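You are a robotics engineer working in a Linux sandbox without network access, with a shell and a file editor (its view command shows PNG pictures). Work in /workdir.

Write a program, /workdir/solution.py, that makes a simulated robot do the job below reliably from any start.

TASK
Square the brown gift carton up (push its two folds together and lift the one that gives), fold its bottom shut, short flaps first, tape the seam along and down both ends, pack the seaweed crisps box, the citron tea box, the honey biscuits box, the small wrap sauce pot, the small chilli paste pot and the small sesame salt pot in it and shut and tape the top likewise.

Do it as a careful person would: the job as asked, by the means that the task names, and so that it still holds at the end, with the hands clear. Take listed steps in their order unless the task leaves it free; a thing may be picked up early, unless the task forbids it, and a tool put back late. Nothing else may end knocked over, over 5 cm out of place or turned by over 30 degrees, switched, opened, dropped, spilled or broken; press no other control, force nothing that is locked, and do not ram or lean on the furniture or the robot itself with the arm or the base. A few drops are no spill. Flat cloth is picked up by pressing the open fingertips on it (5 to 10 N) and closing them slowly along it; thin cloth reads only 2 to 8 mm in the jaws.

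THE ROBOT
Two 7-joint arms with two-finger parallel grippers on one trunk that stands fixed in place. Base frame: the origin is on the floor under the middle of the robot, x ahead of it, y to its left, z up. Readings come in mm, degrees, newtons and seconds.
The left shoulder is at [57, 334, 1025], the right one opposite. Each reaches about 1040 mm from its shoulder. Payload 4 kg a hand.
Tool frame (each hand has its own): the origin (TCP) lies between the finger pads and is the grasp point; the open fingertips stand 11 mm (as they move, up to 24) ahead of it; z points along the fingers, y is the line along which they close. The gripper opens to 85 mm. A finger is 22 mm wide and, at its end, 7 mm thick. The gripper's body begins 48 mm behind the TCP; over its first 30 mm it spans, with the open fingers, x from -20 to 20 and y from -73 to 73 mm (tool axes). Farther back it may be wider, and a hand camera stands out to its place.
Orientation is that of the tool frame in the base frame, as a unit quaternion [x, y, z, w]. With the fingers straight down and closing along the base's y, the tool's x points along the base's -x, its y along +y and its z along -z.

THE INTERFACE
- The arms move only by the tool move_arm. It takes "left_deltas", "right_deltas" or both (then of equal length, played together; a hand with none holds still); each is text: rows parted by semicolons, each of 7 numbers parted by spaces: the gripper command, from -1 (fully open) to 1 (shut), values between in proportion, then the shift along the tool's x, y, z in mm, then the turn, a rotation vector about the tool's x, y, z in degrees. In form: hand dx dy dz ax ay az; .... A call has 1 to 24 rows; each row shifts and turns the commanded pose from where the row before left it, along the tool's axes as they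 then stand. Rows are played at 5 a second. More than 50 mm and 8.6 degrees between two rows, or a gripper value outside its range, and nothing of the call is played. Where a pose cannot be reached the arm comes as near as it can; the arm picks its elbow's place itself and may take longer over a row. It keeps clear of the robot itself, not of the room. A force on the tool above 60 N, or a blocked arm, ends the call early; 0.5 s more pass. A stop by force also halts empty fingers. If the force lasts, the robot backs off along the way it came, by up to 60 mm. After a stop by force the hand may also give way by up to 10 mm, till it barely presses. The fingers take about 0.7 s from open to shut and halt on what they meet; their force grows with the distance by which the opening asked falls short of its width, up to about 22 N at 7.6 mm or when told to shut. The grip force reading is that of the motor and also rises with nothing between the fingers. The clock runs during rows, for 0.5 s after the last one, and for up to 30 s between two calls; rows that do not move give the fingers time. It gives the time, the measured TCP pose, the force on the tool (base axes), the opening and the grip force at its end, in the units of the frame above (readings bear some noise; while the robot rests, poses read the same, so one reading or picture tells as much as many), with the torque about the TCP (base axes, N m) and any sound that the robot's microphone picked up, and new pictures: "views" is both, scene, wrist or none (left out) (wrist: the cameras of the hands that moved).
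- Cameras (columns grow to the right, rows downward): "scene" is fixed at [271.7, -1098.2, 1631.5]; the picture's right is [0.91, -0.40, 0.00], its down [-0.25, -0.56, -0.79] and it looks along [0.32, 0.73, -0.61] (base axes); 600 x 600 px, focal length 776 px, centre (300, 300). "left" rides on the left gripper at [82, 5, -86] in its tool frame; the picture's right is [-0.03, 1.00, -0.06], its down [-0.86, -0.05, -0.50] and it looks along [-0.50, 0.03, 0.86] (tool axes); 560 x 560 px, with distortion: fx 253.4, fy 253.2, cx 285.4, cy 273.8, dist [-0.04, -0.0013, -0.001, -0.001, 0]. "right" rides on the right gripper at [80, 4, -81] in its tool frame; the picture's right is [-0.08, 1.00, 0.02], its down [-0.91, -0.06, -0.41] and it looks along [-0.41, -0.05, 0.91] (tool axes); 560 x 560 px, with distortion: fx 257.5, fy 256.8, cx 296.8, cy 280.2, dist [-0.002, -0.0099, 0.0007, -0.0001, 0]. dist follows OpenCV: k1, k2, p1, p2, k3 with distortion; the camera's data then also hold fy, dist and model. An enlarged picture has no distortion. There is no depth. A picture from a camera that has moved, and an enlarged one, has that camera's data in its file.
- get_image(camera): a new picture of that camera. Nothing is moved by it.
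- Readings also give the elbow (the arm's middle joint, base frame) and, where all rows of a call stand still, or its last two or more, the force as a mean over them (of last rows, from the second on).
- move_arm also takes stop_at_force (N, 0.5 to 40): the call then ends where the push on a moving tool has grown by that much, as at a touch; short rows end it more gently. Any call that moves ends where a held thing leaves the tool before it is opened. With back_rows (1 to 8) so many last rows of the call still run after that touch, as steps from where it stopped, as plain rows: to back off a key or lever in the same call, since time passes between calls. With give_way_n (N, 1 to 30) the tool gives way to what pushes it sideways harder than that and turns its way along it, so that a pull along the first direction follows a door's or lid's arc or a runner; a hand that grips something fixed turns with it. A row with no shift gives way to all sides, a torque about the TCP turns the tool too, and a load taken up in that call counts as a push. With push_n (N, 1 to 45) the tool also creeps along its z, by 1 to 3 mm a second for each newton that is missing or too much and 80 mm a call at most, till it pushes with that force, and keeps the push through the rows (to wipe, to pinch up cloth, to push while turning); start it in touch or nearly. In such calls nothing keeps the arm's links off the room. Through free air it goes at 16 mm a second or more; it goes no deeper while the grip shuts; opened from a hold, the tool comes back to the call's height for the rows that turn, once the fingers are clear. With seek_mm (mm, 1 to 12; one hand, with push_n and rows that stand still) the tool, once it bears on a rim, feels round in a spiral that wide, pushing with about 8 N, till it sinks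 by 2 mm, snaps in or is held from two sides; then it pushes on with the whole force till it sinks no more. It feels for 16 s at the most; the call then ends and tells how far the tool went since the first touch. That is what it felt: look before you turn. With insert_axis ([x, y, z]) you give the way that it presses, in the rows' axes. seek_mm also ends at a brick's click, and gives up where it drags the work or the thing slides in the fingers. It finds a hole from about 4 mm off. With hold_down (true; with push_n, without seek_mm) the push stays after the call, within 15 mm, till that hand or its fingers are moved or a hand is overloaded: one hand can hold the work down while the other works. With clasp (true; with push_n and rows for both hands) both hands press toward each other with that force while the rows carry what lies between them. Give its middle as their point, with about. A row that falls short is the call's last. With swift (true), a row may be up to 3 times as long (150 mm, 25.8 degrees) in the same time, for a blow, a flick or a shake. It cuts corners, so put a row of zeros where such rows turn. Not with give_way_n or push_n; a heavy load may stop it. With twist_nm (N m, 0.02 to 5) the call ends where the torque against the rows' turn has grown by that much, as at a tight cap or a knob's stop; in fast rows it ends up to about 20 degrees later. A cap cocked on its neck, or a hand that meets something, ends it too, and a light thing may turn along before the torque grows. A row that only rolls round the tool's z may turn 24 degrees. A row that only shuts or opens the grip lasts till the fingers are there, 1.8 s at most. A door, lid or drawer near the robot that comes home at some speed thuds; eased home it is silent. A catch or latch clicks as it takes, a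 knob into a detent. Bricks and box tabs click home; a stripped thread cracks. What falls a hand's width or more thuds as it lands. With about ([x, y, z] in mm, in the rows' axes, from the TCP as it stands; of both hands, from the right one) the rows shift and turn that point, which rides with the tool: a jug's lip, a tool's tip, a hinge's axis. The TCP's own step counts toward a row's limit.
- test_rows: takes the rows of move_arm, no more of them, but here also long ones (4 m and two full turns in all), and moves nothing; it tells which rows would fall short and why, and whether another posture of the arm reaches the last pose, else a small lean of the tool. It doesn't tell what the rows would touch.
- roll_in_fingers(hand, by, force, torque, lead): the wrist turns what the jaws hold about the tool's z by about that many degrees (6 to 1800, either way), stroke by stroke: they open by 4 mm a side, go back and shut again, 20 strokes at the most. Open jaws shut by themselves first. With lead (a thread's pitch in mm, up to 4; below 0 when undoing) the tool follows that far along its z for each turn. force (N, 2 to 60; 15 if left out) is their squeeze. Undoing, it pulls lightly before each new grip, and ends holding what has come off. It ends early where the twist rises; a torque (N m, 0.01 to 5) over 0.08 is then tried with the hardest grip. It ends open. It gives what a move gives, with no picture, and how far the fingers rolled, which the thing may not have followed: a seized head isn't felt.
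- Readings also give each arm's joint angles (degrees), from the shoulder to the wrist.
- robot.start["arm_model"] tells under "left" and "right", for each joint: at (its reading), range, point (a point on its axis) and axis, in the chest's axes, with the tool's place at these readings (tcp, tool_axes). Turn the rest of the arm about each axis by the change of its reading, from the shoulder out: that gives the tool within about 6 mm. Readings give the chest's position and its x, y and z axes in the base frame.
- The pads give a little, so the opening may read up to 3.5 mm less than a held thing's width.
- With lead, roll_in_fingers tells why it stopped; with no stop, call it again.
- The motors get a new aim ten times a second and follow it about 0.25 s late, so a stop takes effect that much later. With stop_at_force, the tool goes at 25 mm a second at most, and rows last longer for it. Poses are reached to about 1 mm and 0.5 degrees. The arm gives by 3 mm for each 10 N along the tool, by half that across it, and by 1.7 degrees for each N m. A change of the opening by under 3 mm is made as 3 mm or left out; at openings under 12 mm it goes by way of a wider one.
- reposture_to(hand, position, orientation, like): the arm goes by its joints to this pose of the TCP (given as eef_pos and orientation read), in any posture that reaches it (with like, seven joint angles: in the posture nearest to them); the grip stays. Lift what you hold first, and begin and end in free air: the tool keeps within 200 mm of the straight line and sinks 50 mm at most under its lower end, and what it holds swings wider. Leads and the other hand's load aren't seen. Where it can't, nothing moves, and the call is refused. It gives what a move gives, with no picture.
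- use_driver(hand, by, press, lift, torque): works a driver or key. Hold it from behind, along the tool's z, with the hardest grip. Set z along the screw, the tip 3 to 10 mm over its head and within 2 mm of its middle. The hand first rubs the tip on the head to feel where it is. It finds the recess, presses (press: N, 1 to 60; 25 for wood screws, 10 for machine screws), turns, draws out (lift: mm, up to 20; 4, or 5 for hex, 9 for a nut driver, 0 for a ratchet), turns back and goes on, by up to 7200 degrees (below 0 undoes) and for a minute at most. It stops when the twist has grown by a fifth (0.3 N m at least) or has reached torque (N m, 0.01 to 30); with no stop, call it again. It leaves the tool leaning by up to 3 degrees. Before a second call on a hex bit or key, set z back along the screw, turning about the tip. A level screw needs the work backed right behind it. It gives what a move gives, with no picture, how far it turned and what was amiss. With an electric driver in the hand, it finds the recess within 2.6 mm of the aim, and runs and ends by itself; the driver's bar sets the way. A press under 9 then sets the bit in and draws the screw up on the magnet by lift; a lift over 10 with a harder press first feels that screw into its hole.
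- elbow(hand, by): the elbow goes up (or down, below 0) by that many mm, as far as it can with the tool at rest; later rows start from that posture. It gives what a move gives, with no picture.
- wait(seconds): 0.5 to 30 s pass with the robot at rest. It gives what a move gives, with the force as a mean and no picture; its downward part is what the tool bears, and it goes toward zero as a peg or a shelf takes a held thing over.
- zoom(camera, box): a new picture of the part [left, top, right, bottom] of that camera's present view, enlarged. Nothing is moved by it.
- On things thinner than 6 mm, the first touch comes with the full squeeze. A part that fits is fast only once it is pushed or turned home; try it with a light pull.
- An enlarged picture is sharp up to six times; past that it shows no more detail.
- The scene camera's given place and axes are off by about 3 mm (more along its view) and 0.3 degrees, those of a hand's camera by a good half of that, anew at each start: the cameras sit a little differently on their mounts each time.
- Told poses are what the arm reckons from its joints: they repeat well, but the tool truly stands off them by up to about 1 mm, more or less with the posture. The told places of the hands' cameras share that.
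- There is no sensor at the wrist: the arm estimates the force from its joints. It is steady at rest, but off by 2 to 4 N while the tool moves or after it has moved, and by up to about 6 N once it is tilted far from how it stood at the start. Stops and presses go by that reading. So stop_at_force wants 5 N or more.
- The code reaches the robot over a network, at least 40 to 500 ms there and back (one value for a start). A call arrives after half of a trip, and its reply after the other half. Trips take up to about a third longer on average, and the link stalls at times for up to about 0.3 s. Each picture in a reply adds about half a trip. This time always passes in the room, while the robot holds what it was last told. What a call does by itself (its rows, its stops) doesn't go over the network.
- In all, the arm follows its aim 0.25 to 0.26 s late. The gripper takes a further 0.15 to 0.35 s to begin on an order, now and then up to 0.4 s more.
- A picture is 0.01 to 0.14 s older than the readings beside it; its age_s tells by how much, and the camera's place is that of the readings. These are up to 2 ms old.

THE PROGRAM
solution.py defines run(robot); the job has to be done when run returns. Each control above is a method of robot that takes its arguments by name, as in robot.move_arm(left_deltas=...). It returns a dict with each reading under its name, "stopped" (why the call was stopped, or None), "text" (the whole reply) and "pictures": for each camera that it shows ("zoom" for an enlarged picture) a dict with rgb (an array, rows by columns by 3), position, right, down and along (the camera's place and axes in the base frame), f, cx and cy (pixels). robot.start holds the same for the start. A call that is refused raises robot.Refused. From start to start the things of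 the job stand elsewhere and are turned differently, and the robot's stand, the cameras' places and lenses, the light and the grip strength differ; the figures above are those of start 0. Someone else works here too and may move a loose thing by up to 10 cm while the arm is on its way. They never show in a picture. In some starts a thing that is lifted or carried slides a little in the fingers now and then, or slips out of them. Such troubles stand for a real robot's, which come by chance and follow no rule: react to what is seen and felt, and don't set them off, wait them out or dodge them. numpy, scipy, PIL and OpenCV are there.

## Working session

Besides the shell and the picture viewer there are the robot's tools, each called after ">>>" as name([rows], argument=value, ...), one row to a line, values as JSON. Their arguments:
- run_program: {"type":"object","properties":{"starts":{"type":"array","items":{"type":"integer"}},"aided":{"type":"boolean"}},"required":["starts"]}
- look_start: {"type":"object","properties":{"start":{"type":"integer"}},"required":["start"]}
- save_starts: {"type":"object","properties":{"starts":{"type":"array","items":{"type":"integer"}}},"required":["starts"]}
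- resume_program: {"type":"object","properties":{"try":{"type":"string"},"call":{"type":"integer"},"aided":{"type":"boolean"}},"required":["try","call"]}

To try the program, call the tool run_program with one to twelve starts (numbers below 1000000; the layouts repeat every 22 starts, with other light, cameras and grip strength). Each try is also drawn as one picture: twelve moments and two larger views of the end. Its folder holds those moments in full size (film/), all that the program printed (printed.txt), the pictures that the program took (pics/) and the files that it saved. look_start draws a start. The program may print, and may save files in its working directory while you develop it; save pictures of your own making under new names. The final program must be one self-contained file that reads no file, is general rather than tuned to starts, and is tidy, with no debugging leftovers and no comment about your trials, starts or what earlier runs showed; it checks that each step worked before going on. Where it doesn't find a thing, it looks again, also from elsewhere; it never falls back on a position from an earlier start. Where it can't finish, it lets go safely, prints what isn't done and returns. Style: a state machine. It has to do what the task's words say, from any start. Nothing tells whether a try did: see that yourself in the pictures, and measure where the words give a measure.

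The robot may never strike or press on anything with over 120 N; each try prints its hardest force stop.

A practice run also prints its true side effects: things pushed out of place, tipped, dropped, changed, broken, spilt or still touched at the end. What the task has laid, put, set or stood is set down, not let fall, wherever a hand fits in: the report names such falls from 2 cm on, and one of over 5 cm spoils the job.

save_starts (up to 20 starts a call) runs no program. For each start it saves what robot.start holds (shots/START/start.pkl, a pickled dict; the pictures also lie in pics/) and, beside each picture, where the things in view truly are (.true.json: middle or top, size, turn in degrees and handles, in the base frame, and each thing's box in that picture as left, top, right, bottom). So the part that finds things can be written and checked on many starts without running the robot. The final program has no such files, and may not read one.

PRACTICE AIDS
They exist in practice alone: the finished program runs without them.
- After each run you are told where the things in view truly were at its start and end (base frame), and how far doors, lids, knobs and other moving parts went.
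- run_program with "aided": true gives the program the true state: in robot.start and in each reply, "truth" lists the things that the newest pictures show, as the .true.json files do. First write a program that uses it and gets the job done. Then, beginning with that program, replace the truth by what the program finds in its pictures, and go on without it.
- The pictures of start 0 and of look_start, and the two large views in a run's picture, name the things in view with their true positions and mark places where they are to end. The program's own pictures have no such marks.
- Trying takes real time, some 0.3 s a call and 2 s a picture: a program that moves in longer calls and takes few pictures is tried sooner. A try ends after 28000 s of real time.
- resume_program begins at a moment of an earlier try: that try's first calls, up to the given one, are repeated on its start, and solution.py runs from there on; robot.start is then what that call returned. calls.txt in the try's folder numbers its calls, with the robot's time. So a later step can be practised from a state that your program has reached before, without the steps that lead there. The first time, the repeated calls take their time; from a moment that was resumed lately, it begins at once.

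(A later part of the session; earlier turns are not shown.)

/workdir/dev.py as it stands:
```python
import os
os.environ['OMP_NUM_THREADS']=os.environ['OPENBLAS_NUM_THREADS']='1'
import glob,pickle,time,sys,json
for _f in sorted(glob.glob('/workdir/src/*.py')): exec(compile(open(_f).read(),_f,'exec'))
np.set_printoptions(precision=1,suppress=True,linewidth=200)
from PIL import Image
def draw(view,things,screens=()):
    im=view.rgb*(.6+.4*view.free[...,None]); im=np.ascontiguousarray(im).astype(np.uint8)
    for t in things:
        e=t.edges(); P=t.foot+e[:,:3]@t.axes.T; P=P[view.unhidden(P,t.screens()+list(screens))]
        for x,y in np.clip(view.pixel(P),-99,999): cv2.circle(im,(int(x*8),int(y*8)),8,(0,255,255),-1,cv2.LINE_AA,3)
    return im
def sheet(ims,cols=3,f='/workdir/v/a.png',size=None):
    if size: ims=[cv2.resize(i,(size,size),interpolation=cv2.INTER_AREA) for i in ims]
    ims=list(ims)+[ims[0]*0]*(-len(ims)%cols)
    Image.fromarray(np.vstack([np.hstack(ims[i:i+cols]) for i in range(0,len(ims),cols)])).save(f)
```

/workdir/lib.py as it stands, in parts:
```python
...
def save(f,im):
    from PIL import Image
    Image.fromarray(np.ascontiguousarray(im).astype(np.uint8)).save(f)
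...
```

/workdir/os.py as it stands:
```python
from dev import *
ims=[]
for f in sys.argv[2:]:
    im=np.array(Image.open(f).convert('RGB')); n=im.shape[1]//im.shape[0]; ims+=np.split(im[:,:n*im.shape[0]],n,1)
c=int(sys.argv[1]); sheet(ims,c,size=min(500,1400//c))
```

```bash
cd /workdir && cat src/e_bench.py
```

```text
# ---------------------------------------------------------------- the bench

def places_round(thing, reach, step, yaws):
    """Rows of (x, y, z, yaw) round a thing."""
    span = steps(-reach, reach, step)
    return np.array(list(product(thing.foot[0] + span, thing.foot[1] + span, thing.foot[2:], yaws)))


def at_places(balls, places):
    return carried(np.array(balls, float), places[:, :3], Rotation.from_rotvec(np.radians(places[:, 3:]) * UP).as_matrix())


def moved(thing, foot, yaw):
    thing = deepcopy(thing)
    thing.foot, thing.yaw = np.array(foot, float), yaw
    return thing


class Bench:
    """What stands on the table, and the ways of looking at it and reaching for it."""

    def __init__(self, robot):
        self.rig = Rig(robot)
        self.table = self.sign = self.tray = self.gun = self.carton = None
        self.guesses, self.goods, self.packed, self.held = [], [], 0, {}
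        self.doubted = np.zeros(3)

    def things(self):
        things = [self.table, self.sign, self.tray, self.gun, self.carton] + self.goods
        return [thing for thing in things if thing and thing not in self.held.values()]

    def solids(self, *but):
        """All that a hand has to keep off; with the carton go its contents and the guesses at how it now stands."""
        more = [] if self.carton in but else [self.carton.slot(i) for i in range(self.packed)] + self.guesses
        return [solid for thing in self.things() + more if thing not in but for solid in thing.solids()]

    def inward(self, points):
        """How far the points lie inside the table's front edge."""
        return (points[..., :3] - self.table.foot) @ self.table.axes[:, 0]

    def strain(self, hand, wrists, places):
        """How far the worst of these places of the wrist lies outside an easy reach."""
        wrists = at_places(np.column_stack([wrists, np.zeros(len(wrists))]), places)[..., :3]
        distance = norm(wrists - self.rig.arm[hand].shoulder)
        return np.abs(distance - np.clip(distance, 330, 680)).max(1)

    def homeward(self, hand, point, swing=0):
        return heading(yaw_of(self.rig.arm[hand].shoulder - point) + swing)

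    def plan(self, hand, way, ranges, solids, **options):
        choice, merit = self.rig.best(hand, way, ranges, solids, **options)
        if merit < WORST_MERIT:
            raise Trouble('the %s hand has no room or reach for its work' % hand)
        return choice

    def reach(self, hand, poses, width=None, alone=True, others=None, then=None):
        """Bring the hand to the first of the poses; alone, the other hand makes way for it."""
        rig, other = self.rig, OTHER[hand]
        if alone and gap_to_balls(rig.swept(hand, poses), rig.balls(other)) < 70:
            self.park(other)
        if width is not None:
            rig.jaws(**{hand: width})
        rig.approach(hand, poses, self.solids(), others, then)

    def expect(self, hand, pose, complaint):
        if norm(self.rig.pose(hand)[0] - pose[0]) > 9:
            raise Trouble(complaint)

    def park(self, hand):
        rest = self.rig.arm[hand].shoulder + (380, -190 * SIDE[hand], 60), leaning(-X, 15)
        self.rig.approach(hand, [rest, rest], self.solids())

    def withdraw(self, hand):
        """Draw the hand back from whatever it is near, the clearest way that the arm can go."""
        rig = self.rig
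        position, axes = pose = rig.aim[hand] = rig.pose(hand)
        ways = unit([-axes[:, 2], UP - axes[:, 2], UP])
        balls = carried(rig.hand(hand), position + ways[:, None] * np.array([[0], [15], [40], [80], [130]]), axes)
        gaps = np.minimum(gap_to_solids(balls, self.solids()), gap_to_balls(balls, rig.balls(OTHER[hand])))
        if gaps[0, 0] < 25:
            ease = [rig.arm[hand].follow([pose, shifted(pose, 130 * way)], rig.posture(hand))[1][0] for way in ways]
            merit = np.minimum(gaps, 20).sum(1) + 0.5 * np.clip(ease, -20, 20)
            with suppress(Trouble):
                rig.shift(hand, 130 * ways[merit.argmax()], step=12)

    def gaze(self, hand, point, radius, swing=0, slants=(35, 25, 45, 12), alone=True):
        """Go and take a picture of what lies round the point."""
        def way(slant, more):
            toward = self.homeward(hand, point, swing + more)
            axes = leaning(toward, slant + 14)
            return [(point + 380 * (UP * cosd(slant) + toward * sind(slant)) - axes @ EYE, axes)] * 2

        others = None if alone else self.rig.balls(OTHER[hand])
        choice = self.plan(hand, way, (slants, (0, 20, -20, 40, -40)), self.solids(), width=85, wanted=35, others=others)
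        self.reach(hand, way(*choice), 85, alone)
        return self.rig.view(hand, point, radius)

    def screens(self, thing):
        """Solids that may hide the thing."""
        return self.carton.screens() if isinstance(thing, (Box, Pot, Gun)) else []

    def locate(self, guesses, hands=HANDS):
        """Look for a thing that may have been moved; of several guesses at it, gives the one that fits best."""
        views, first = [], guesses[0]
        for attempt, (reach, swing) in enumerate(((110, 15), (160, 45), (220, -25))):
            for hand, side in zip(hands[::-1], (1, -1)):
                views.append(self.gaze(hand, first.middle(), first.RADIUS + reach - 50, side * swing, alone=len(hands) > 1))
            found = deepcopy(guesses)
            for thing in found:
                thing.seek(views, reach, min(thing.SWING * (attempt + 1), 180), screens=self.screens(thing))
                thing.refine(views)
            thing = max(found, key=lambda thing: thing.score + 0.03 * (thing is found[0]))
            if thing.score > thing.SURE:
                return thing
        raise Trouble('the %s is not to be found' % first.NAME)

    def confirm(self, thing, *hands, rise=False, correct=True):
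        """A last look from close by, to see that the thing has not been moved and to correct its place.

        A poor view raises a doubt only once; it is overruled if the thing is then found in the same place.
        """
        views = [self.rig.view(hand, thing.middle(), thing.RADIUS) for hand in hands]
        seen = deepcopy(thing)
        seen.seek(views, thing.RADIUS / 2, min(thing.SWING, 12), rise, self.screens(thing))
        shift, spin = seen.foot - thing.foot, (seen.yaw - thing.yaw) * bool(thing.SWING)
        plain = correct and seen.score > 0.27
        if seen.score < 0.6 * thing.SURE or norm(shift) > (12 if plain else 20) or abs(spin) > 8:
            if plain or norm(thing.foot - self.doubted) > 5:
                self.doubted = thing.foot
                raise Trouble('the %s is not where it was' % thing.NAME)
        trust = np.clip(25 * norm(shift) / thing.RADIUS, 0.4, 1) * plain
        thing.foot, thing.yaw, self.doubted = thing.foot + trust * shift, thing.yaw + trust * spin, np.zeros(3)

    def find_carton(self):
        """Look for the carton as it should stand; till it is taped, a knock may also have skewed it."""
        carton = self.carton
        if isinstance(carton, Carton):
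            carton.let_go()
        try:
            self.carton = self.locate(self.guesses + [carton])
        except Trouble:
            if not isinstance(carton, Carton) or carton.floored or carton.sealed:
                raise
            self.carton = self.locate([carton.flat().opened(corner) for corner in range(14, 120, 15)])
        self.guesses = []
        return self.carton

    def find_fallen_gun(self, centres):
        """Look round each of the centres from three sides, and then more closely at what has been found."""
        floor, sides = self.table.foot[2], ((-45, (35, 45, 25)), (0, (8, 18, 28, 55)), (45, (35, 45, 25)))
        for x, y, _ in centres:
            gun = FallenGun((x, y, floor), 0)
            with suppress(Trouble):
                for reach, order in ((320, sides), (180, sides[::-1]), (180, sides)):
                    gun.search([self.gaze('right', gun.middle(), reach, *side) for side in order], reach, floor, self.rig.random)
                    if reach < 320 and not 0.8 < gun.score / gun.SURE < 1.4:
                        break
                if gun.score > gun.SURE:
                    return gun
        raise Trouble('the tape gun is not to be found')

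    def find_goods(self, views, kind, count, centre, reach, taken=()):
        """The best matches for goods of one kind, on the tray or beside it."""
        probe, found = kind(centre, 0), []
        places = places_round(probe, reach, 5, np.unique(steps(-kind.SWING, kind.SWING, 10)))
        places[:, 2] = self.floor(places)
        scores = probe.rate(views, places, probe.BLUR)
        for _ in range(count + 5):
            for other in list(taken) + found:
                scores[norm(places[:, :2] - other.foot[:2]) < (40 if other.score > other.SURE else 12)] = -9
            place = places[scores.argmax()]
            found.append(kind(place[:3], place[3]))
            found[-1].settle(views, screens=self.screens(probe))
        return sorted((good for good in found if good.score > good.SURE), key=lambda good: -good.score)[:count]

    def find_all_goods(self, spots):
        """Look for the goods that are still to be packed: on the tray, round the given spots, then farther afield."""
        wanted = {Pot: max(3 - self.packed, 0), Box: min(6 - self.packed, 3)}
        around = [self.tray.foot + 150 * heading(yaw) for yaw in (-90, 0, 90)]
        self.goods = []
        for i, centre in enumerate([self.tray.foot, *spots, *around, self.tray.foot]):
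            hand = 'left' if centre[1] > -200 else 'right'
            views = [self.gaze(hand, centre + 40 * UP, 190, 25 * (i % 3 - 1) * (i > 0), (20, 35, 50, 5))]
            for kind, count in wanted.items():
                missing = count - sum(isinstance(good, kind) for good in self.goods)
                self.goods += self.find_goods(views, kind, missing, centre, 130, self.goods) if missing else []
            if len(self.goods) == sum(wanted.values()):
                return
        raise Trouble('not all goods are to be found')

    def floor(self, points):
        """The height at which a thing stands at each point."""
        on_tray = (np.abs((points[..., :3] - self.tray.foot) @ self.tray.axes)[..., :2] < (90, 125)).all(-1)
        return self.table.foot[2] + 4 * on_tray

    def take(self, hand, thing, width):
        """Grip the thing as firmly as it will bear; it then counts as part of the hand."""
        rig = self.rig
        if not (rig.nip(hand, width) if isinstance(thing, Box) else rig.squeeze(hand, width, 7 if isinstance(thing, Pot) else width)):
            rig.jaws(**{hand: min(85, max(width, rig.width(hand)) + 12)})
            raise Trouble('the %s is not properly between the fingers' % thing.NAME)
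        position, axes = rig.aim[hand]
        self.held[hand] = thing
        rig.load[hand] = carried(thing.balls(), axes.T @ (thing.foot - position), axes.T @ thing.axes)

    def release(self, hand, width):
        self.rig.jaws(**{hand: width})
        self.rig.load[hand] = NO_BALLS
        self.held.pop(hand, None)
```

```bash
cd /workdir && ./py os.py 4 runs/085_start132/pics/{368,372,387,393,397,400,403,405,408,410,413,416,418,422,460,468}_zoom.png
```

```text
(no output)
```

View /workdir/v/a.png

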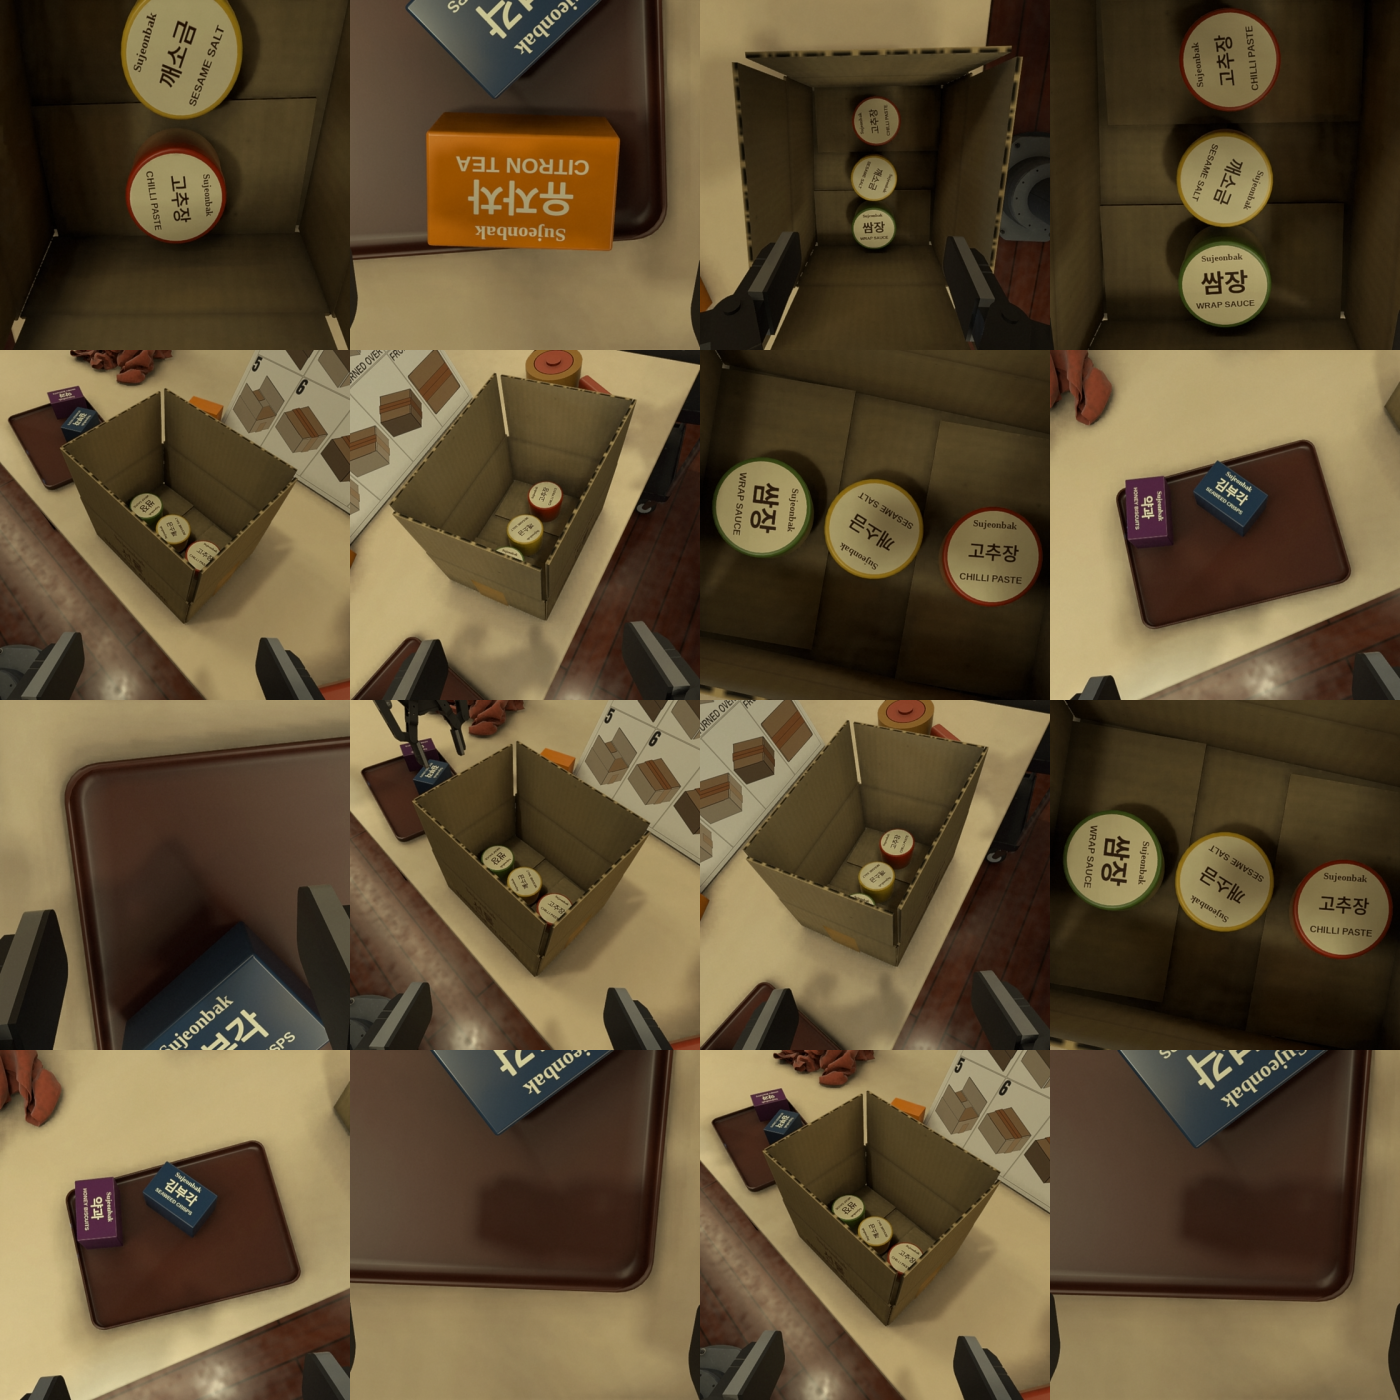

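```bash
cd /workdir && cat > ends.py <<'E'
import sys,glob
from PIL import Image, ImageDraw
ds=sorted(glob.glob('runs/%s_start*'%sys.argv[1]))
ds=[d for d in ds if len(sys.argv)<3 or d.split('start')[1] in sys.argv[2:]]
W=380
cols=4
im=Image.new('RGB',(W*cols,W*((len(ds)+cols-1)//cols)))
for i,d in enumerate(ds):
    f=sorted(glob.glob(d+'/film/*.png'))[-1]
    a=Image.open(f).convert('RGB'); s=a.size[0]/600
    a=a.crop((int(130*s),int(130*s),int(600*s),int(600*s))).resize((W,W),Image.LANCZOS)
    ImageDraw.Draw(a).text((4,4),d.split('start')[1],fill=(255,255,0))
    im.paste(a,(W*(i%cols),W*(i//cols)))
im.save('v/a.png')
E
python3 ends.py 085 133 134 135 136 137 138 139 140 141 142
```

```text
(no output)
```

View /workdir/v/a.png

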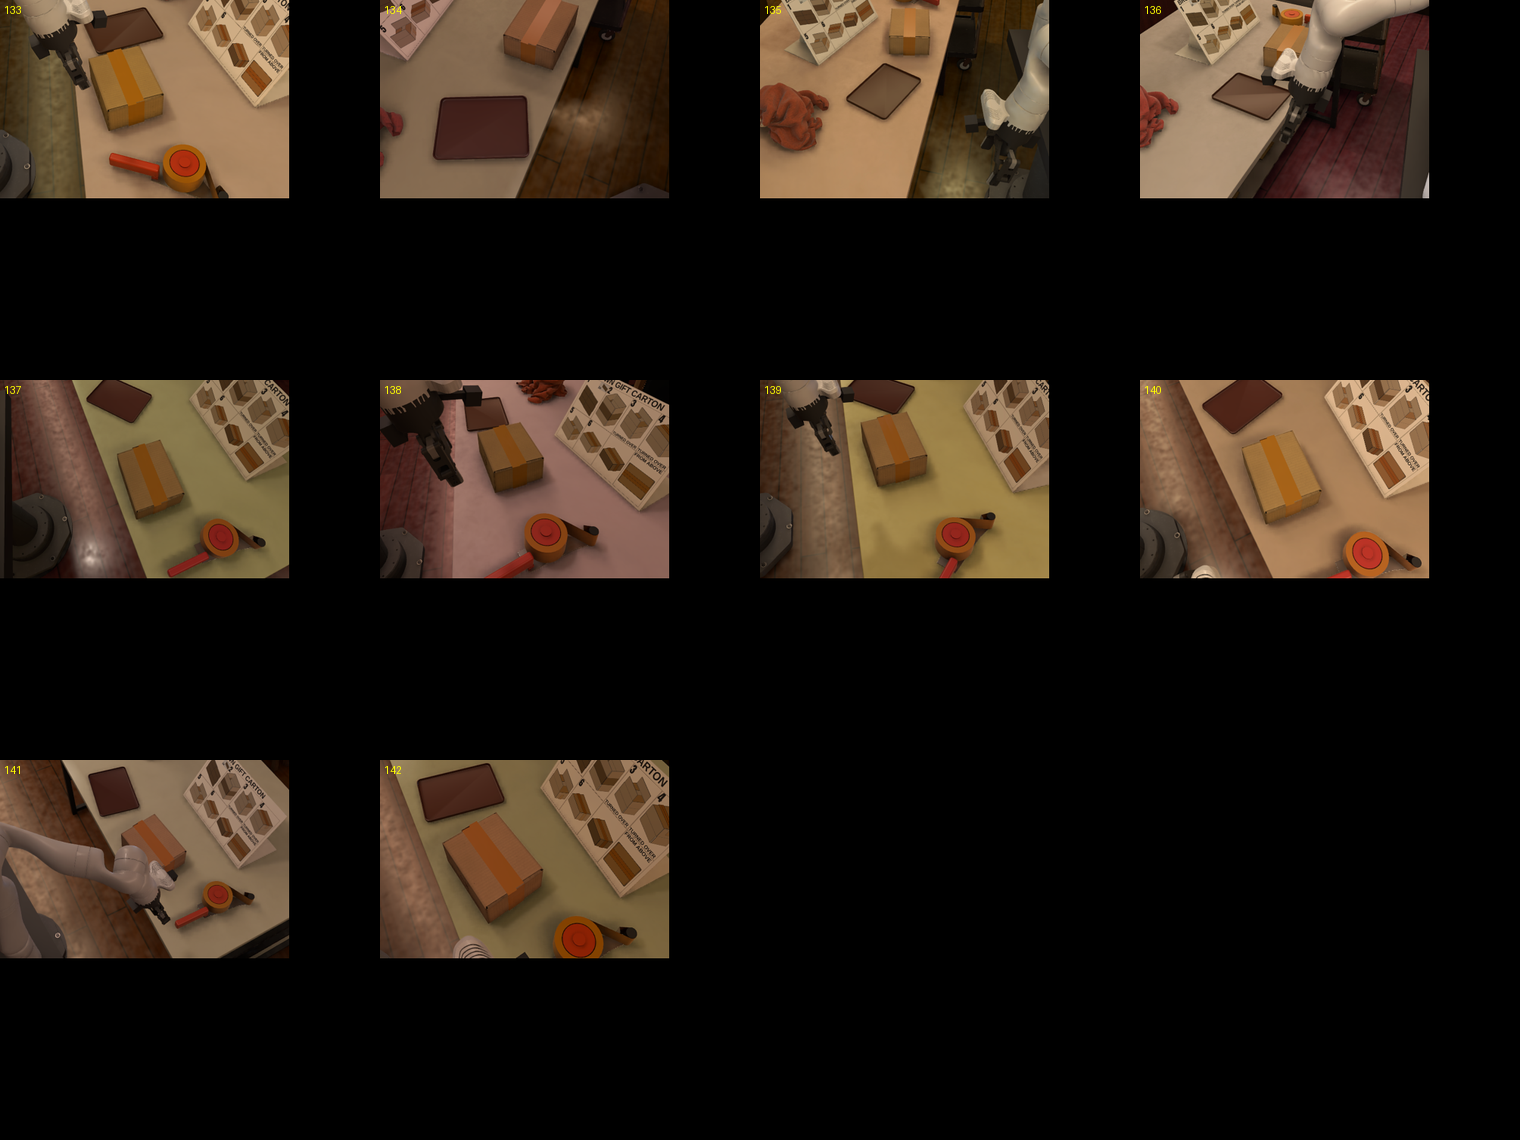

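```bash
cd /workdir && cat src/c_sight.py; grep -n "^class " src/d_things.py
```

```text
# ---------------------------------------------------------------- sight

class View:
    """A picture without distortion, its camera, and a map of its edges that leaves out the robot."""

    def __init__(self, picture, robot_balls):
        self.rgb = picture['rgb'].astype(np.float32)
        self.eye = np.asarray(picture['position'], float)
        self.axes = np.column_stack([picture[key] for key in ('right', 'down', 'along')])
        self.focal, self.middle = picture['f'], np.array([picture['cx'], picture['cy']]) - 0.5
        rows, columns = self.rgb.shape[:2]
        pixels = np.stack(np.meshgrid(np.arange(2, columns, 5), np.arange(2, rows, 5)), -1)
        rays = unit(np.dstack([(pixels - self.middle) / self.focal, np.ones(pixels.shape[:2])])) @ self.axes.T
        to_ball, radius = robot_balls[:, :3] - self.eye, robot_balls[:, 3] + 5
        ahead = to_ball @ self.axes[:, 2] > 25
        hidden = (rays @ to_ball[ahead].T > np.sqrt(np.abs(norm(to_ball) ** 2 - radius ** 2))[ahead]).any(-1)
        self.free = cv2.resize((~hidden).astype(np.float32), (columns, rows))
        self.red = np.clip(2.5 * np.log((self.rgb[..., 0] + 5) / (self.rgb[..., 1] + 15)) - 1.1, 0, 1) * self.free
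        self.maps = {0: self.edge_map() * self.free[..., None]}

    def edge_map(self):
        """Each edge as a vector at twice the angle of its normal, of length up to 1 whatever its contrast."""
        smooth = cv2.GaussianBlur(np.log(self.rgb + 40), (0, 0), 1.1)
        gx, gy = cv2.Sobel(smooth, -1, 1, 0, scale=1 / 8), cv2.Sobel(smooth, -1, 0, 1, scale=1 / 8)
        xx, xy, yy = (gx * gx).sum(2), (gx * gy).sum(2), (gy * gy).sum(2)
        scale = cv2.dilate(xx + yy, np.ones((5, 5))) + 12 * np.median(xx + yy) + 1e-4
        return np.dstack([(xx - yy) / scale, 2 * xy / scale])

    def pixel(self, points):
        local = (points - self.eye) @ self.axes
        return self.focal * local[..., :2] / np.maximum(local[..., 2:], 1e-2) + self.middle

    def read(self, image, points):
        """The image's values at the points; zero outside the picture."""
        pixels = np.clip(self.pixel(points), -9, 9999).astype(np.float32)
        values = cv2.remap(image, pixels.reshape(-1, pixels.shape[-2], 2), None, cv2.INTER_LINEAR)
        return values.reshape(points.shape[:-1] + image.shape[2:])

    def unhidden(self, points, solids):
        seen = np.ones(len(points), bool)
        for solid in solids:
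            start, ray = (points - solid.centre) @ solid.axes, (self.eye - points) @ solid.axes + 1e-9
            a, b = (solid.half - 0.4 - start) / ray, (0.4 - solid.half - start) / ray
            seen &= np.maximum(np.minimum(a, b).max(1), 0) > np.minimum(np.maximum(a, b).min(1), 1)
        return seen

    def match(self, points, directions, blur):
        """How well the picture bears out an edge at each point (-1 to 1), within about blur mm."""
        sigma = blur * self.focal / norm(points.reshape(-1, 3)[::7].mean(0) - self.eye)
        level = int(np.clip(np.round(2 * np.log2(sigma + 1e-3) + 1), 0, 10))
        if level not in self.maps:
            sigma = 2 ** ((level - 1) / 2)
            self.maps[level] = cv2.GaussianBlur(self.maps[0], (0, 0), sigma) * np.hypot(1, sigma / 2).item()
        edges = self.read(self.maps[level], points)
        dx, dy = np.moveaxis(self.pixel(points + directions) - self.pixel(points), -1, 0)
        agreement = (edges[..., 0] * (dy * dy - dx * dx) - edges[..., 1] * 2 * dx * dy) / (dx * dx + dy * dy + 1e-9)
        return np.tanh(1.3 * agreement)


def line(*corners, spacing=9):
    """Points along a chain of straight edges, each with its direction: rows of six numbers."""
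    parts = []
    for a, b in zip(np.array(corners[:-1], float), np.array(corners[1:], float)):
        count = max(1, int(norm(b - a) / spacing))
        points = a + (b - a) * (np.arange(count)[:, None] + 0.5) / count
        parts.append(np.hstack([points, np.tile(unit(b - a), (count, 1))]))
    return np.vstack(parts)


def circle(centre, radius, spacing=7):
    angles = np.linspace(0, 360, int(2 * np.pi * radius / spacing), endpoint=False)
    return np.array([(*(centre + radius * heading(a)), *heading(a + 90)) for a in angles])


def outline(solid, spacing=9):
    """The edges of a solid, but for very short ones."""
    parts = []
    for axis in np.flatnonzero(solid.half > 5):
        count = int(np.ceil(2 * solid.half[axis] / spacing))
        grid = np.array(list(product((2 * np.arange(count) + 1) / count - 1, (-1, 1), (-1, 1))))
        points = solid.centre + np.roll(grid, axis, 1) * solid.half @ solid.axes.T
        parts.append(np.hstack([points, np.tile(solid.axes[:, axis], (len(points), 1))]))
    return np.vstack(parts)


class Thing:
    """Something on the table: its foot point, its yaw, and its shape in its own upright frame."""
    NAME, RADIUS, SWING, BLUR, SURE = 'thing', 200, 30, 6, 0.2

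    def __init__(self, foot, yaw):
        self.foot, self.yaw, self.angle, self.score = np.array(foot, float), float(yaw), {}, 0.0

    @property
    def axes(self):
        return turn(UP, self.yaw)

    def at(self, x, y, z):
        return self.foot + self.axes @ (x, y, z)

    def middle(self):
        return np.mean([solid.centre for solid in self.solids()], 0)

    def shape(self):
        """Solids that hold the thing."""
        raise NotImplementedError

    def solids(self):
        return placed(self.shape(), self.foot, self.axes)

    def edges(self):
        return np.vstack([outline(solid) for solid in self.shape()])

    def screens(self):
        """Solids that hide its own edges."""
        return self.solids()

    def rate(self, views, places, blur, screens=()):
        """For each place (x, y, z, yaw), the share of the thing's edges that the views bear out."""
        edges, axes, screens = self.edges(), self.axes, self.screens() + list(screens)
        spins = Rotation.from_rotvec(np.radians(places[:, 3:]) * UP).as_matrix().transpose(0, 2, 1)
        total, seen, expected = np.zeros(len(places)), np.zeros(len(places)), 1
        for view in views:
            shown = edges[view.unhidden(self.foot + edges[:, :3] @ axes.T, screens)]
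            shown = shown[np.random.default_rng(0).permutation(len(shown))[:max(70, 120000 // len(places))]]
            weights = norm(np.cross(unit(self.foot + shown[:, :3] @ axes.T - view.eye), shown[:, 3:] @ axes.T))
            expected += weights.sum()
            for first in range(0, len(places) if len(shown) else 0, 4000):
                part = slice(first, first + 4000)
                points = shown[:, :3] @ spins[part] + places[part, None, :3]
                total[part] += view.match(points, shown[:, 3:] @ spins[part], blur) @ weights
                seen[part] += view.read(view.free, points) @ weights
        return total / (0.7 * seen + 0.3 * expected)

    def settle(self, views, blurs=(3, 1.5, 0.7), rise=False, screens=()):
        """Move the thing to where it fits best nearby; with rise, also up or down."""
        lever = np.radians(norm(self.edges()[:, :2]).max())
        moves = np.array(list(product((0, -1, 1), (0, -1, 1), (0, -1, 1) if rise else (0,), (0, -1 / lever, 1 / lever))))
        for blur in blurs:
            for _ in range(6):
                places = np.append(self.foot, self.yaw) + np.vstack([moves * blur / 3, moves * blur])
                scores = self.rate(views, places, blur, screens)
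                best = scores.argmax()
                self.foot, self.yaw, self.score = places[best, :3], places[best, 3], scores[best]
                if best == 0:
                    break
        return self.score

    def seek(self, views, reach, swing, rise=False, screens=()):
        """Search within reach (x, y) and swing of the thing's present place."""
        blur, lever = self.BLUR, np.radians(norm(self.edges()[:, :2]).mean())
        spans = [np.unique(steps(-r, r, 1.5 * blur)) for r in np.broadcast_to(reach, 2)]
        moves = np.array(list(product(*spans, (0,), np.unique(steps(-swing, swing, 1.7 * blur / lever)))))
        starts = [np.append(self.foot, self.yaw)]
        places = starts[0] + moves
        scores = self.rate(views, places, blur, screens)
        for _ in range(4):
            starts.append(places[scores.argmax()])
            scores[norm((places - starts[-1]) * (1, 1, 1, lever)) < 3 * blur] = -9
        fits = []
        for place in starts:
            self.foot, self.yaw = place[:3], place[3]
            self.settle(views, (0.6 * blur, 1.5), rise, screens)
            fits.append((self.score, self.foot, self.yaw))
        self.score, self.foot, self.yaw = max(fits, key=lambda fit: fit[0])
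        return self.settle(views, (0.7,), rise, screens)

    def tune(self, views, name, values, blur=1.2, screens=()):
        """Set one of the thing's own angles to the value that fits best."""
        scores = []
        for self.angle[name] in values:
            scores.append(self.rate(views, np.append(self.foot, self.yaw)[None], blur, screens)[0])
        self.angle[name] = values[int(np.argmax(scores))]
        return self.angle[name]

    def refine(self, views):
        """Fit the thing's own angles, if it has any."""


7:class Table(Thing):
23:class Tray(Thing):
38:class Sign(Thing):
53:class Gun(Thing):
119:class FallenGun(Gun):
173:class Box(Thing):
188:class Pot(Thing):
203:class FlatCarton(Thing):
225:class SlackCarton(FlatCarton):
242:class Carton(Thing):
```

```bash
cd /workdir && cp -r src src_bak13 && sed -n 1,52p src/d_things.py; sed -n 170,380p src/d_things.py
```

```text
# ---------------------------------------------------------------- the things

CARD, FLAP = 3.5, 81
SHORT_FLAPS, LONG_FLAPS = ('left', 'right'), ('near', 'far')


class Table(Thing):
    """The table: its foot point lies on the front edge of its top, and x points inward."""
    NAME, BLUR = 'table', 4
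    ends = ()

    def shape(self):
        """Beyond either end of the work, other furniture may rise above the top."""
        return [block((400, 0, -40), (800, 2400, 80))] + [block((200, y + 400 * np.sign(y), 0), (1600, 800, 440)) for y in self.ends]

    def screens(self):
        return []

    def edges(self):
        return line((0, -400, 0), (0, 550, 0), spacing=6)


class Tray(Thing):
    NAME, RADIUS, BLUR = 'tray', 170, 8

    def shape(self):
        return [block((0, 0, 2), (180, 250, 4))] + [block((87 * s, 0, 6), (6, 250, 12)) for s in (-1, 1)] + \
               [block((0, 122 * s, 6), (180, 6, 12)) for s in (-1, 1)]

    def screens(self):
        return []

    def edges(self):
        return np.vstack([line((90 * s, -110, 12), (90 * s, 110, 12)) for s in (-1, 1)] +
                         [line((-75, 125 * s, 12), (75, 125 * s, 12)) for s in (-1, 1)])


class Sign(Thing):
    """The instruction board behind the work: x runs along its lower edge, y away from its reader."""
    NAME, BLUR, SLOPE = 'instruction board', 8, turn(X, -26)

    def shape(self):
        return [block(self.SLOPE @ (0, 40, 150), (425, 80, 300), self.SLOPE)]

    def screens(self):
        return []

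    def edges(self):
        rules = [line((x, 0, 0), (x, 0, 0) + self.SLOPE @ (0, 0, 120)) for x in (-209, -103, 0, 103, 209)]
        return np.vstack(rules + [line((-210, 0, 1), (210, 0, 1), spacing=6)])


        self.foot, self.yaw = centres[scores.argmax()] - self.axes @ self.HANDLE.centre, yaw_of(self.axes[:, 0])


class Box(Thing):
    """One of the three boxes. A grip is a width and the yaws toward which the hand may lean with it."""
    NAME, RADIUS, SWING, BLUR, SURE, HEIGHT = 'box', 70, 90, 3, 0.3, 36
    GRIPS = ((46, (0, 180)), (72, (90, 270)))

    def shape(self):
        return [block((0, 0, 18), (72, 46, 36))]

    def balls(self):
        return np.array([(x, y, z, 9) for x in (-29, 0, 29) for y in (-16, 16) for z in (9, 27)], float)

    def edges(self):
        return line(*[(36 * x, 23 * y, 36) for x, y in ((1, 1), (1, -1), (-1, -1), (-1, 1), (1, 1))], spacing=3)


class Pot(Thing):
    """One of the three pots."""
    NAME, RADIUS, SWING, BLUR, SURE, HEIGHT = 'pot', 60, 0, 3, 0.3, 36
    GRIPS = ((54, range(0, 360, 18)),)

    def shape(self):
        return [block((0, 0, 18), (53, 14, 36), turn(UP, yaw)) for yaw in range(0, 180, 45)]

    def balls(self):
        return np.array([(*(18 * heading(a) + z * UP), 9) for a in range(0, 360, 45) for z in (9, 27)])

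    def edges(self):
        return circle((0, 0, 36), 27, spacing=3)


class FlatCarton(Thing):
    """The folded carton: x runs from its left fold to its right one, y toward its top flaps."""
    NAME, RADIUS, BLUR = 'flat carton', 230, 8

    def shape(self):
        return [block((0, 0, 6), (370, 252, 12))]

    def screens(self):
        return []

    def edges(self):
        parts = [line((-185, -42, 6), (-185, 42, 6)), line((185, -45, 12), (185, 45, 12))]
        for s in (-1, 1):
            parts.append(line((-182.5, 45 * s, 7), (-182.5, 123 * s, 7), (-27.5, 123 * s, 12.5), (-27.5, 45 * s, 12.5)))
            parts.append(line((-22.5, 47 * s, 12.5), (-22.5, 126.5 * s, 12.5), (182.5, 126.5 * s, 12.5), (182.5, 47 * s, 12.5)))
        return np.vstack(parts)

    def opened(self, corner):
        """The carton as it would lie if it were opened to this angle, its lowest wall staying put."""
        return Carton(self.at(80 * cosd(corner) - 80, 0, 0), self.yaw, corner)


class SlackCarton(FlatCarton):
    """A carton that stands only a little open, to be pressed down and handled like a flat one."""

    def __init__(self, carton):
        super().__init__(carton.flat().foot, carton.yaw)
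        self.body = FlatCarton((0, 0, 0), 0).opened(carton.angle['corner'])

    def shape(self):
        return self.body.solids()

    def screens(self):
        return self.solids()

    def edges(self):
        return self.body.edges() + (*self.body.foot, 0, 0, 0)


class Carton(Thing):
    """The opened carton: x runs from its left wall to its right one.

    It stands with its working end up, or lies with that end toward the robot. Its angles are that of its
    corners and those of the flaps at the working end (0 is open, 90 shut); sealed says that this end has
    been taped, floored that the other one has.
    """
    NAME, RADIUS, SURE = 'carton', 190, 0.22

    def __init__(self, foot, yaw, corner=90, lying=True, floored=False):
        super().__init__(foot, yaw)
        self.lying, self.floored, self.sealed = lying, floored, False
        self.angle = dict.fromkeys(SHORT_FLAPS + LONG_FLAPS, 0)
        self.angle['corner'] = corner

    def flat(self):
        return FlatCarton(self.at(80 - 80 * cosd(self.angle['corner']), 0, 0), self.yaw)

    def height(self):
        """Height of the middle of the four walls."""
        if self.lying:
            return 80 * sind(self.angle['corner']) + CARD
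        return 47 if self.floored else 126

    def middle(self):
        return self.at(0, 0, self.height())

    def top(self, x=0, y=0, z=0):
        """A point measured from the middle of the standing carton's shut upper end."""
        return self.at(x, y, self.height() + 47 + z)

    def slot(self, number):
        """A good at its place in the carton: a row of pots, and a row of boxes on top of them."""
        layer, index = divmod(number, 3)
        kind, spacing = ((Pot, 61), (Box, 60))[layer]
        return kind(self.at((0, -1, 1)[index] * spacing, 0, (1, 2, 2)[index] * CARD + layer * Pot.HEIGHT), self.yaw + 90)

    def wall(self, side):
        """Middle, outward normal, length and height of a wall, measured from the middle of the four."""
        across, sign = heading(self.angle['corner']), 1 if side in ('right', 'far') else -1
        if side in SHORT_FLAPS:
            normal = sign * np.array([across[1], -across[0], 0])
            return sign * 105 * X + normal * CARD / 2, normal, 160, 83.2
        return sign * (80 * across + Y * CARD / 2), sign * Y, 210, 90.6

    def on_flap(self, side, angle, radius):
        """A point on the middle line of an upper flap's outer face, and the way that folds the flap."""
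        middle, normal, _, height = self.wall(side)
        out, face = UP * cosd(angle) - normal * sind(angle), normal * cosd(angle) + UP * sind(angle)
        return self.middle() + self.axes @ (middle + UP * height / 2 + radius * out + face * CARD / 2), -self.axes @ face

    def panels(self, side):
        """A wall, its flap at the working end and its flap at the other end."""
        middle, normal, length, height = self.wall(side)
        along = np.array([-normal[1], normal[0], 0])
        solids = [block(middle, (CARD, length, height), np.column_stack([normal, along, UP]))]
        for end, angle in ((UP, self.angle[side]), (-UP, 90 * self.floored)):
            out, face = end * cosd(angle) - normal * sind(angle), normal * cosd(angle) + end * sind(angle)
            solids.append(block(middle + end * height / 2 + out * FLAP / 2, (CARD, length - 5, FLAP), np.column_stack([face, along, out])))
        return placed(solids, self.height() * UP, np.column_stack([X, UP, -Y]) if self.lying else np.eye(3))

    def shape(self):
        return [solid for side in SHORT_FLAPS + LONG_FLAPS for solid in self.panels(side)]

    def edges(self):
        """The edges of the panels, but for creases that lie too flat to show."""
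        if self.sealed:
            top, across = (self.height() + 47) * UP, heading(self.angle['corner'])
            corners = np.array([107 * x * X + 82 * y * across for x, y in ((1, 1), (1, -1), (-1, -1), (-1, 1), (1, 1))])
            return np.vstack([line(*corners * 1.016), line(*corners + top), *[line(p * 1.01, p * 1.01 + top) for p in corners[1:]],
                              *[line(top + (-108, y, 1), top + (108, y, 1)) for y in (-25, 25)]])
        parts = []
        for side in SHORT_FLAPS + LONG_FLAPS:
            wall, *flaps = self.panels(side)
            edges = outline(wall, 13)
            height = (edges[:, :3] - wall.centre) @ wall.axes[:, 2] / wall.half[2]
            parts.append(edges[((height < 0.99) | (self.angle[side] > 25)) & ((height > -0.99) | self.floored)])
            for flap in flaps:
                edges = outline(flap)
                parts.append(edges[(edges[:, :3] - flap.centre) @ flap.axes[:, 2] > 1 - FLAP / 2])
        return np.vstack(parts)

    def sides(self, *sides):
        return placed([solid for side in sides for solid in self.panels(side)], self.foot, self.axes)

    def balls(self):
        points = np.vstack([outline(solid, 38) for solid in self.shape()])[::4, :3]
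        return np.column_stack([points, np.full(len(points), CARD)])

    def refine(self, views):
        for swing in (15, 4, 2):
            self.tune(views, 'corner', self.angle['corner'] + np.linspace(-swing, swing, 9), max(swing / 5, 1))
            for side in SHORT_FLAPS + LONG_FLAPS:
                if self.angle[side] < 85:
                    step = swing / 2 if self.angle[side] > 12 else min(swing / 2, 2)
                    self.tune(views, side, self.angle[side] + step * np.array([0, -1, 1, -2, 2]), max(step / 3, 1.2))
            self.settle(views, (max(swing / 5, 1), 1))

    def tape_contrast(self, views):
        """For spots along the seam and down both ends, how much they differ in colour from the card on either side."""
        spots = [((x, 0), (8, 0), UP) for x in steps(-92, 92, 21)]
        spots += [((108.5 * s, -depth), (0, 2), s * self.axes[:, 0]) for s in (-1, 1) for depth in (14, 30, 50)]
        for middle, spread, normal in spots:
            rows, contrasts = np.linspace(np.subtract(middle, spread), np.add(middle, spread), 7), [0]
            points = np.array([[self.top(x, y + dy, z) for x, z in rows for dy in steps(-10, 10, 2)] for y in (0, -43, 43)])
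            for view in views:
                if unit(view.eye - points[0, 0]) @ normal > 0.15:
                    colours = np.median(np.log(view.read(view.rgb, points) + 5), 1)
                    contrasts.append(norm(colours[1:] - colours[0]).min())
            yield max(contrasts)

    def let_go(self):
        """Flaps that nothing holds spring back by about half; short ones stay down under a long one."""
        covered = max(self.angle[side] for side in LONG_FLAPS) > 25
        for side in () if self.sealed else LONG_FLAPS if covered else SHORT_FLAPS:
            self.angle[side] *= 0.58 if self.angle[side] > 59 else 1
```

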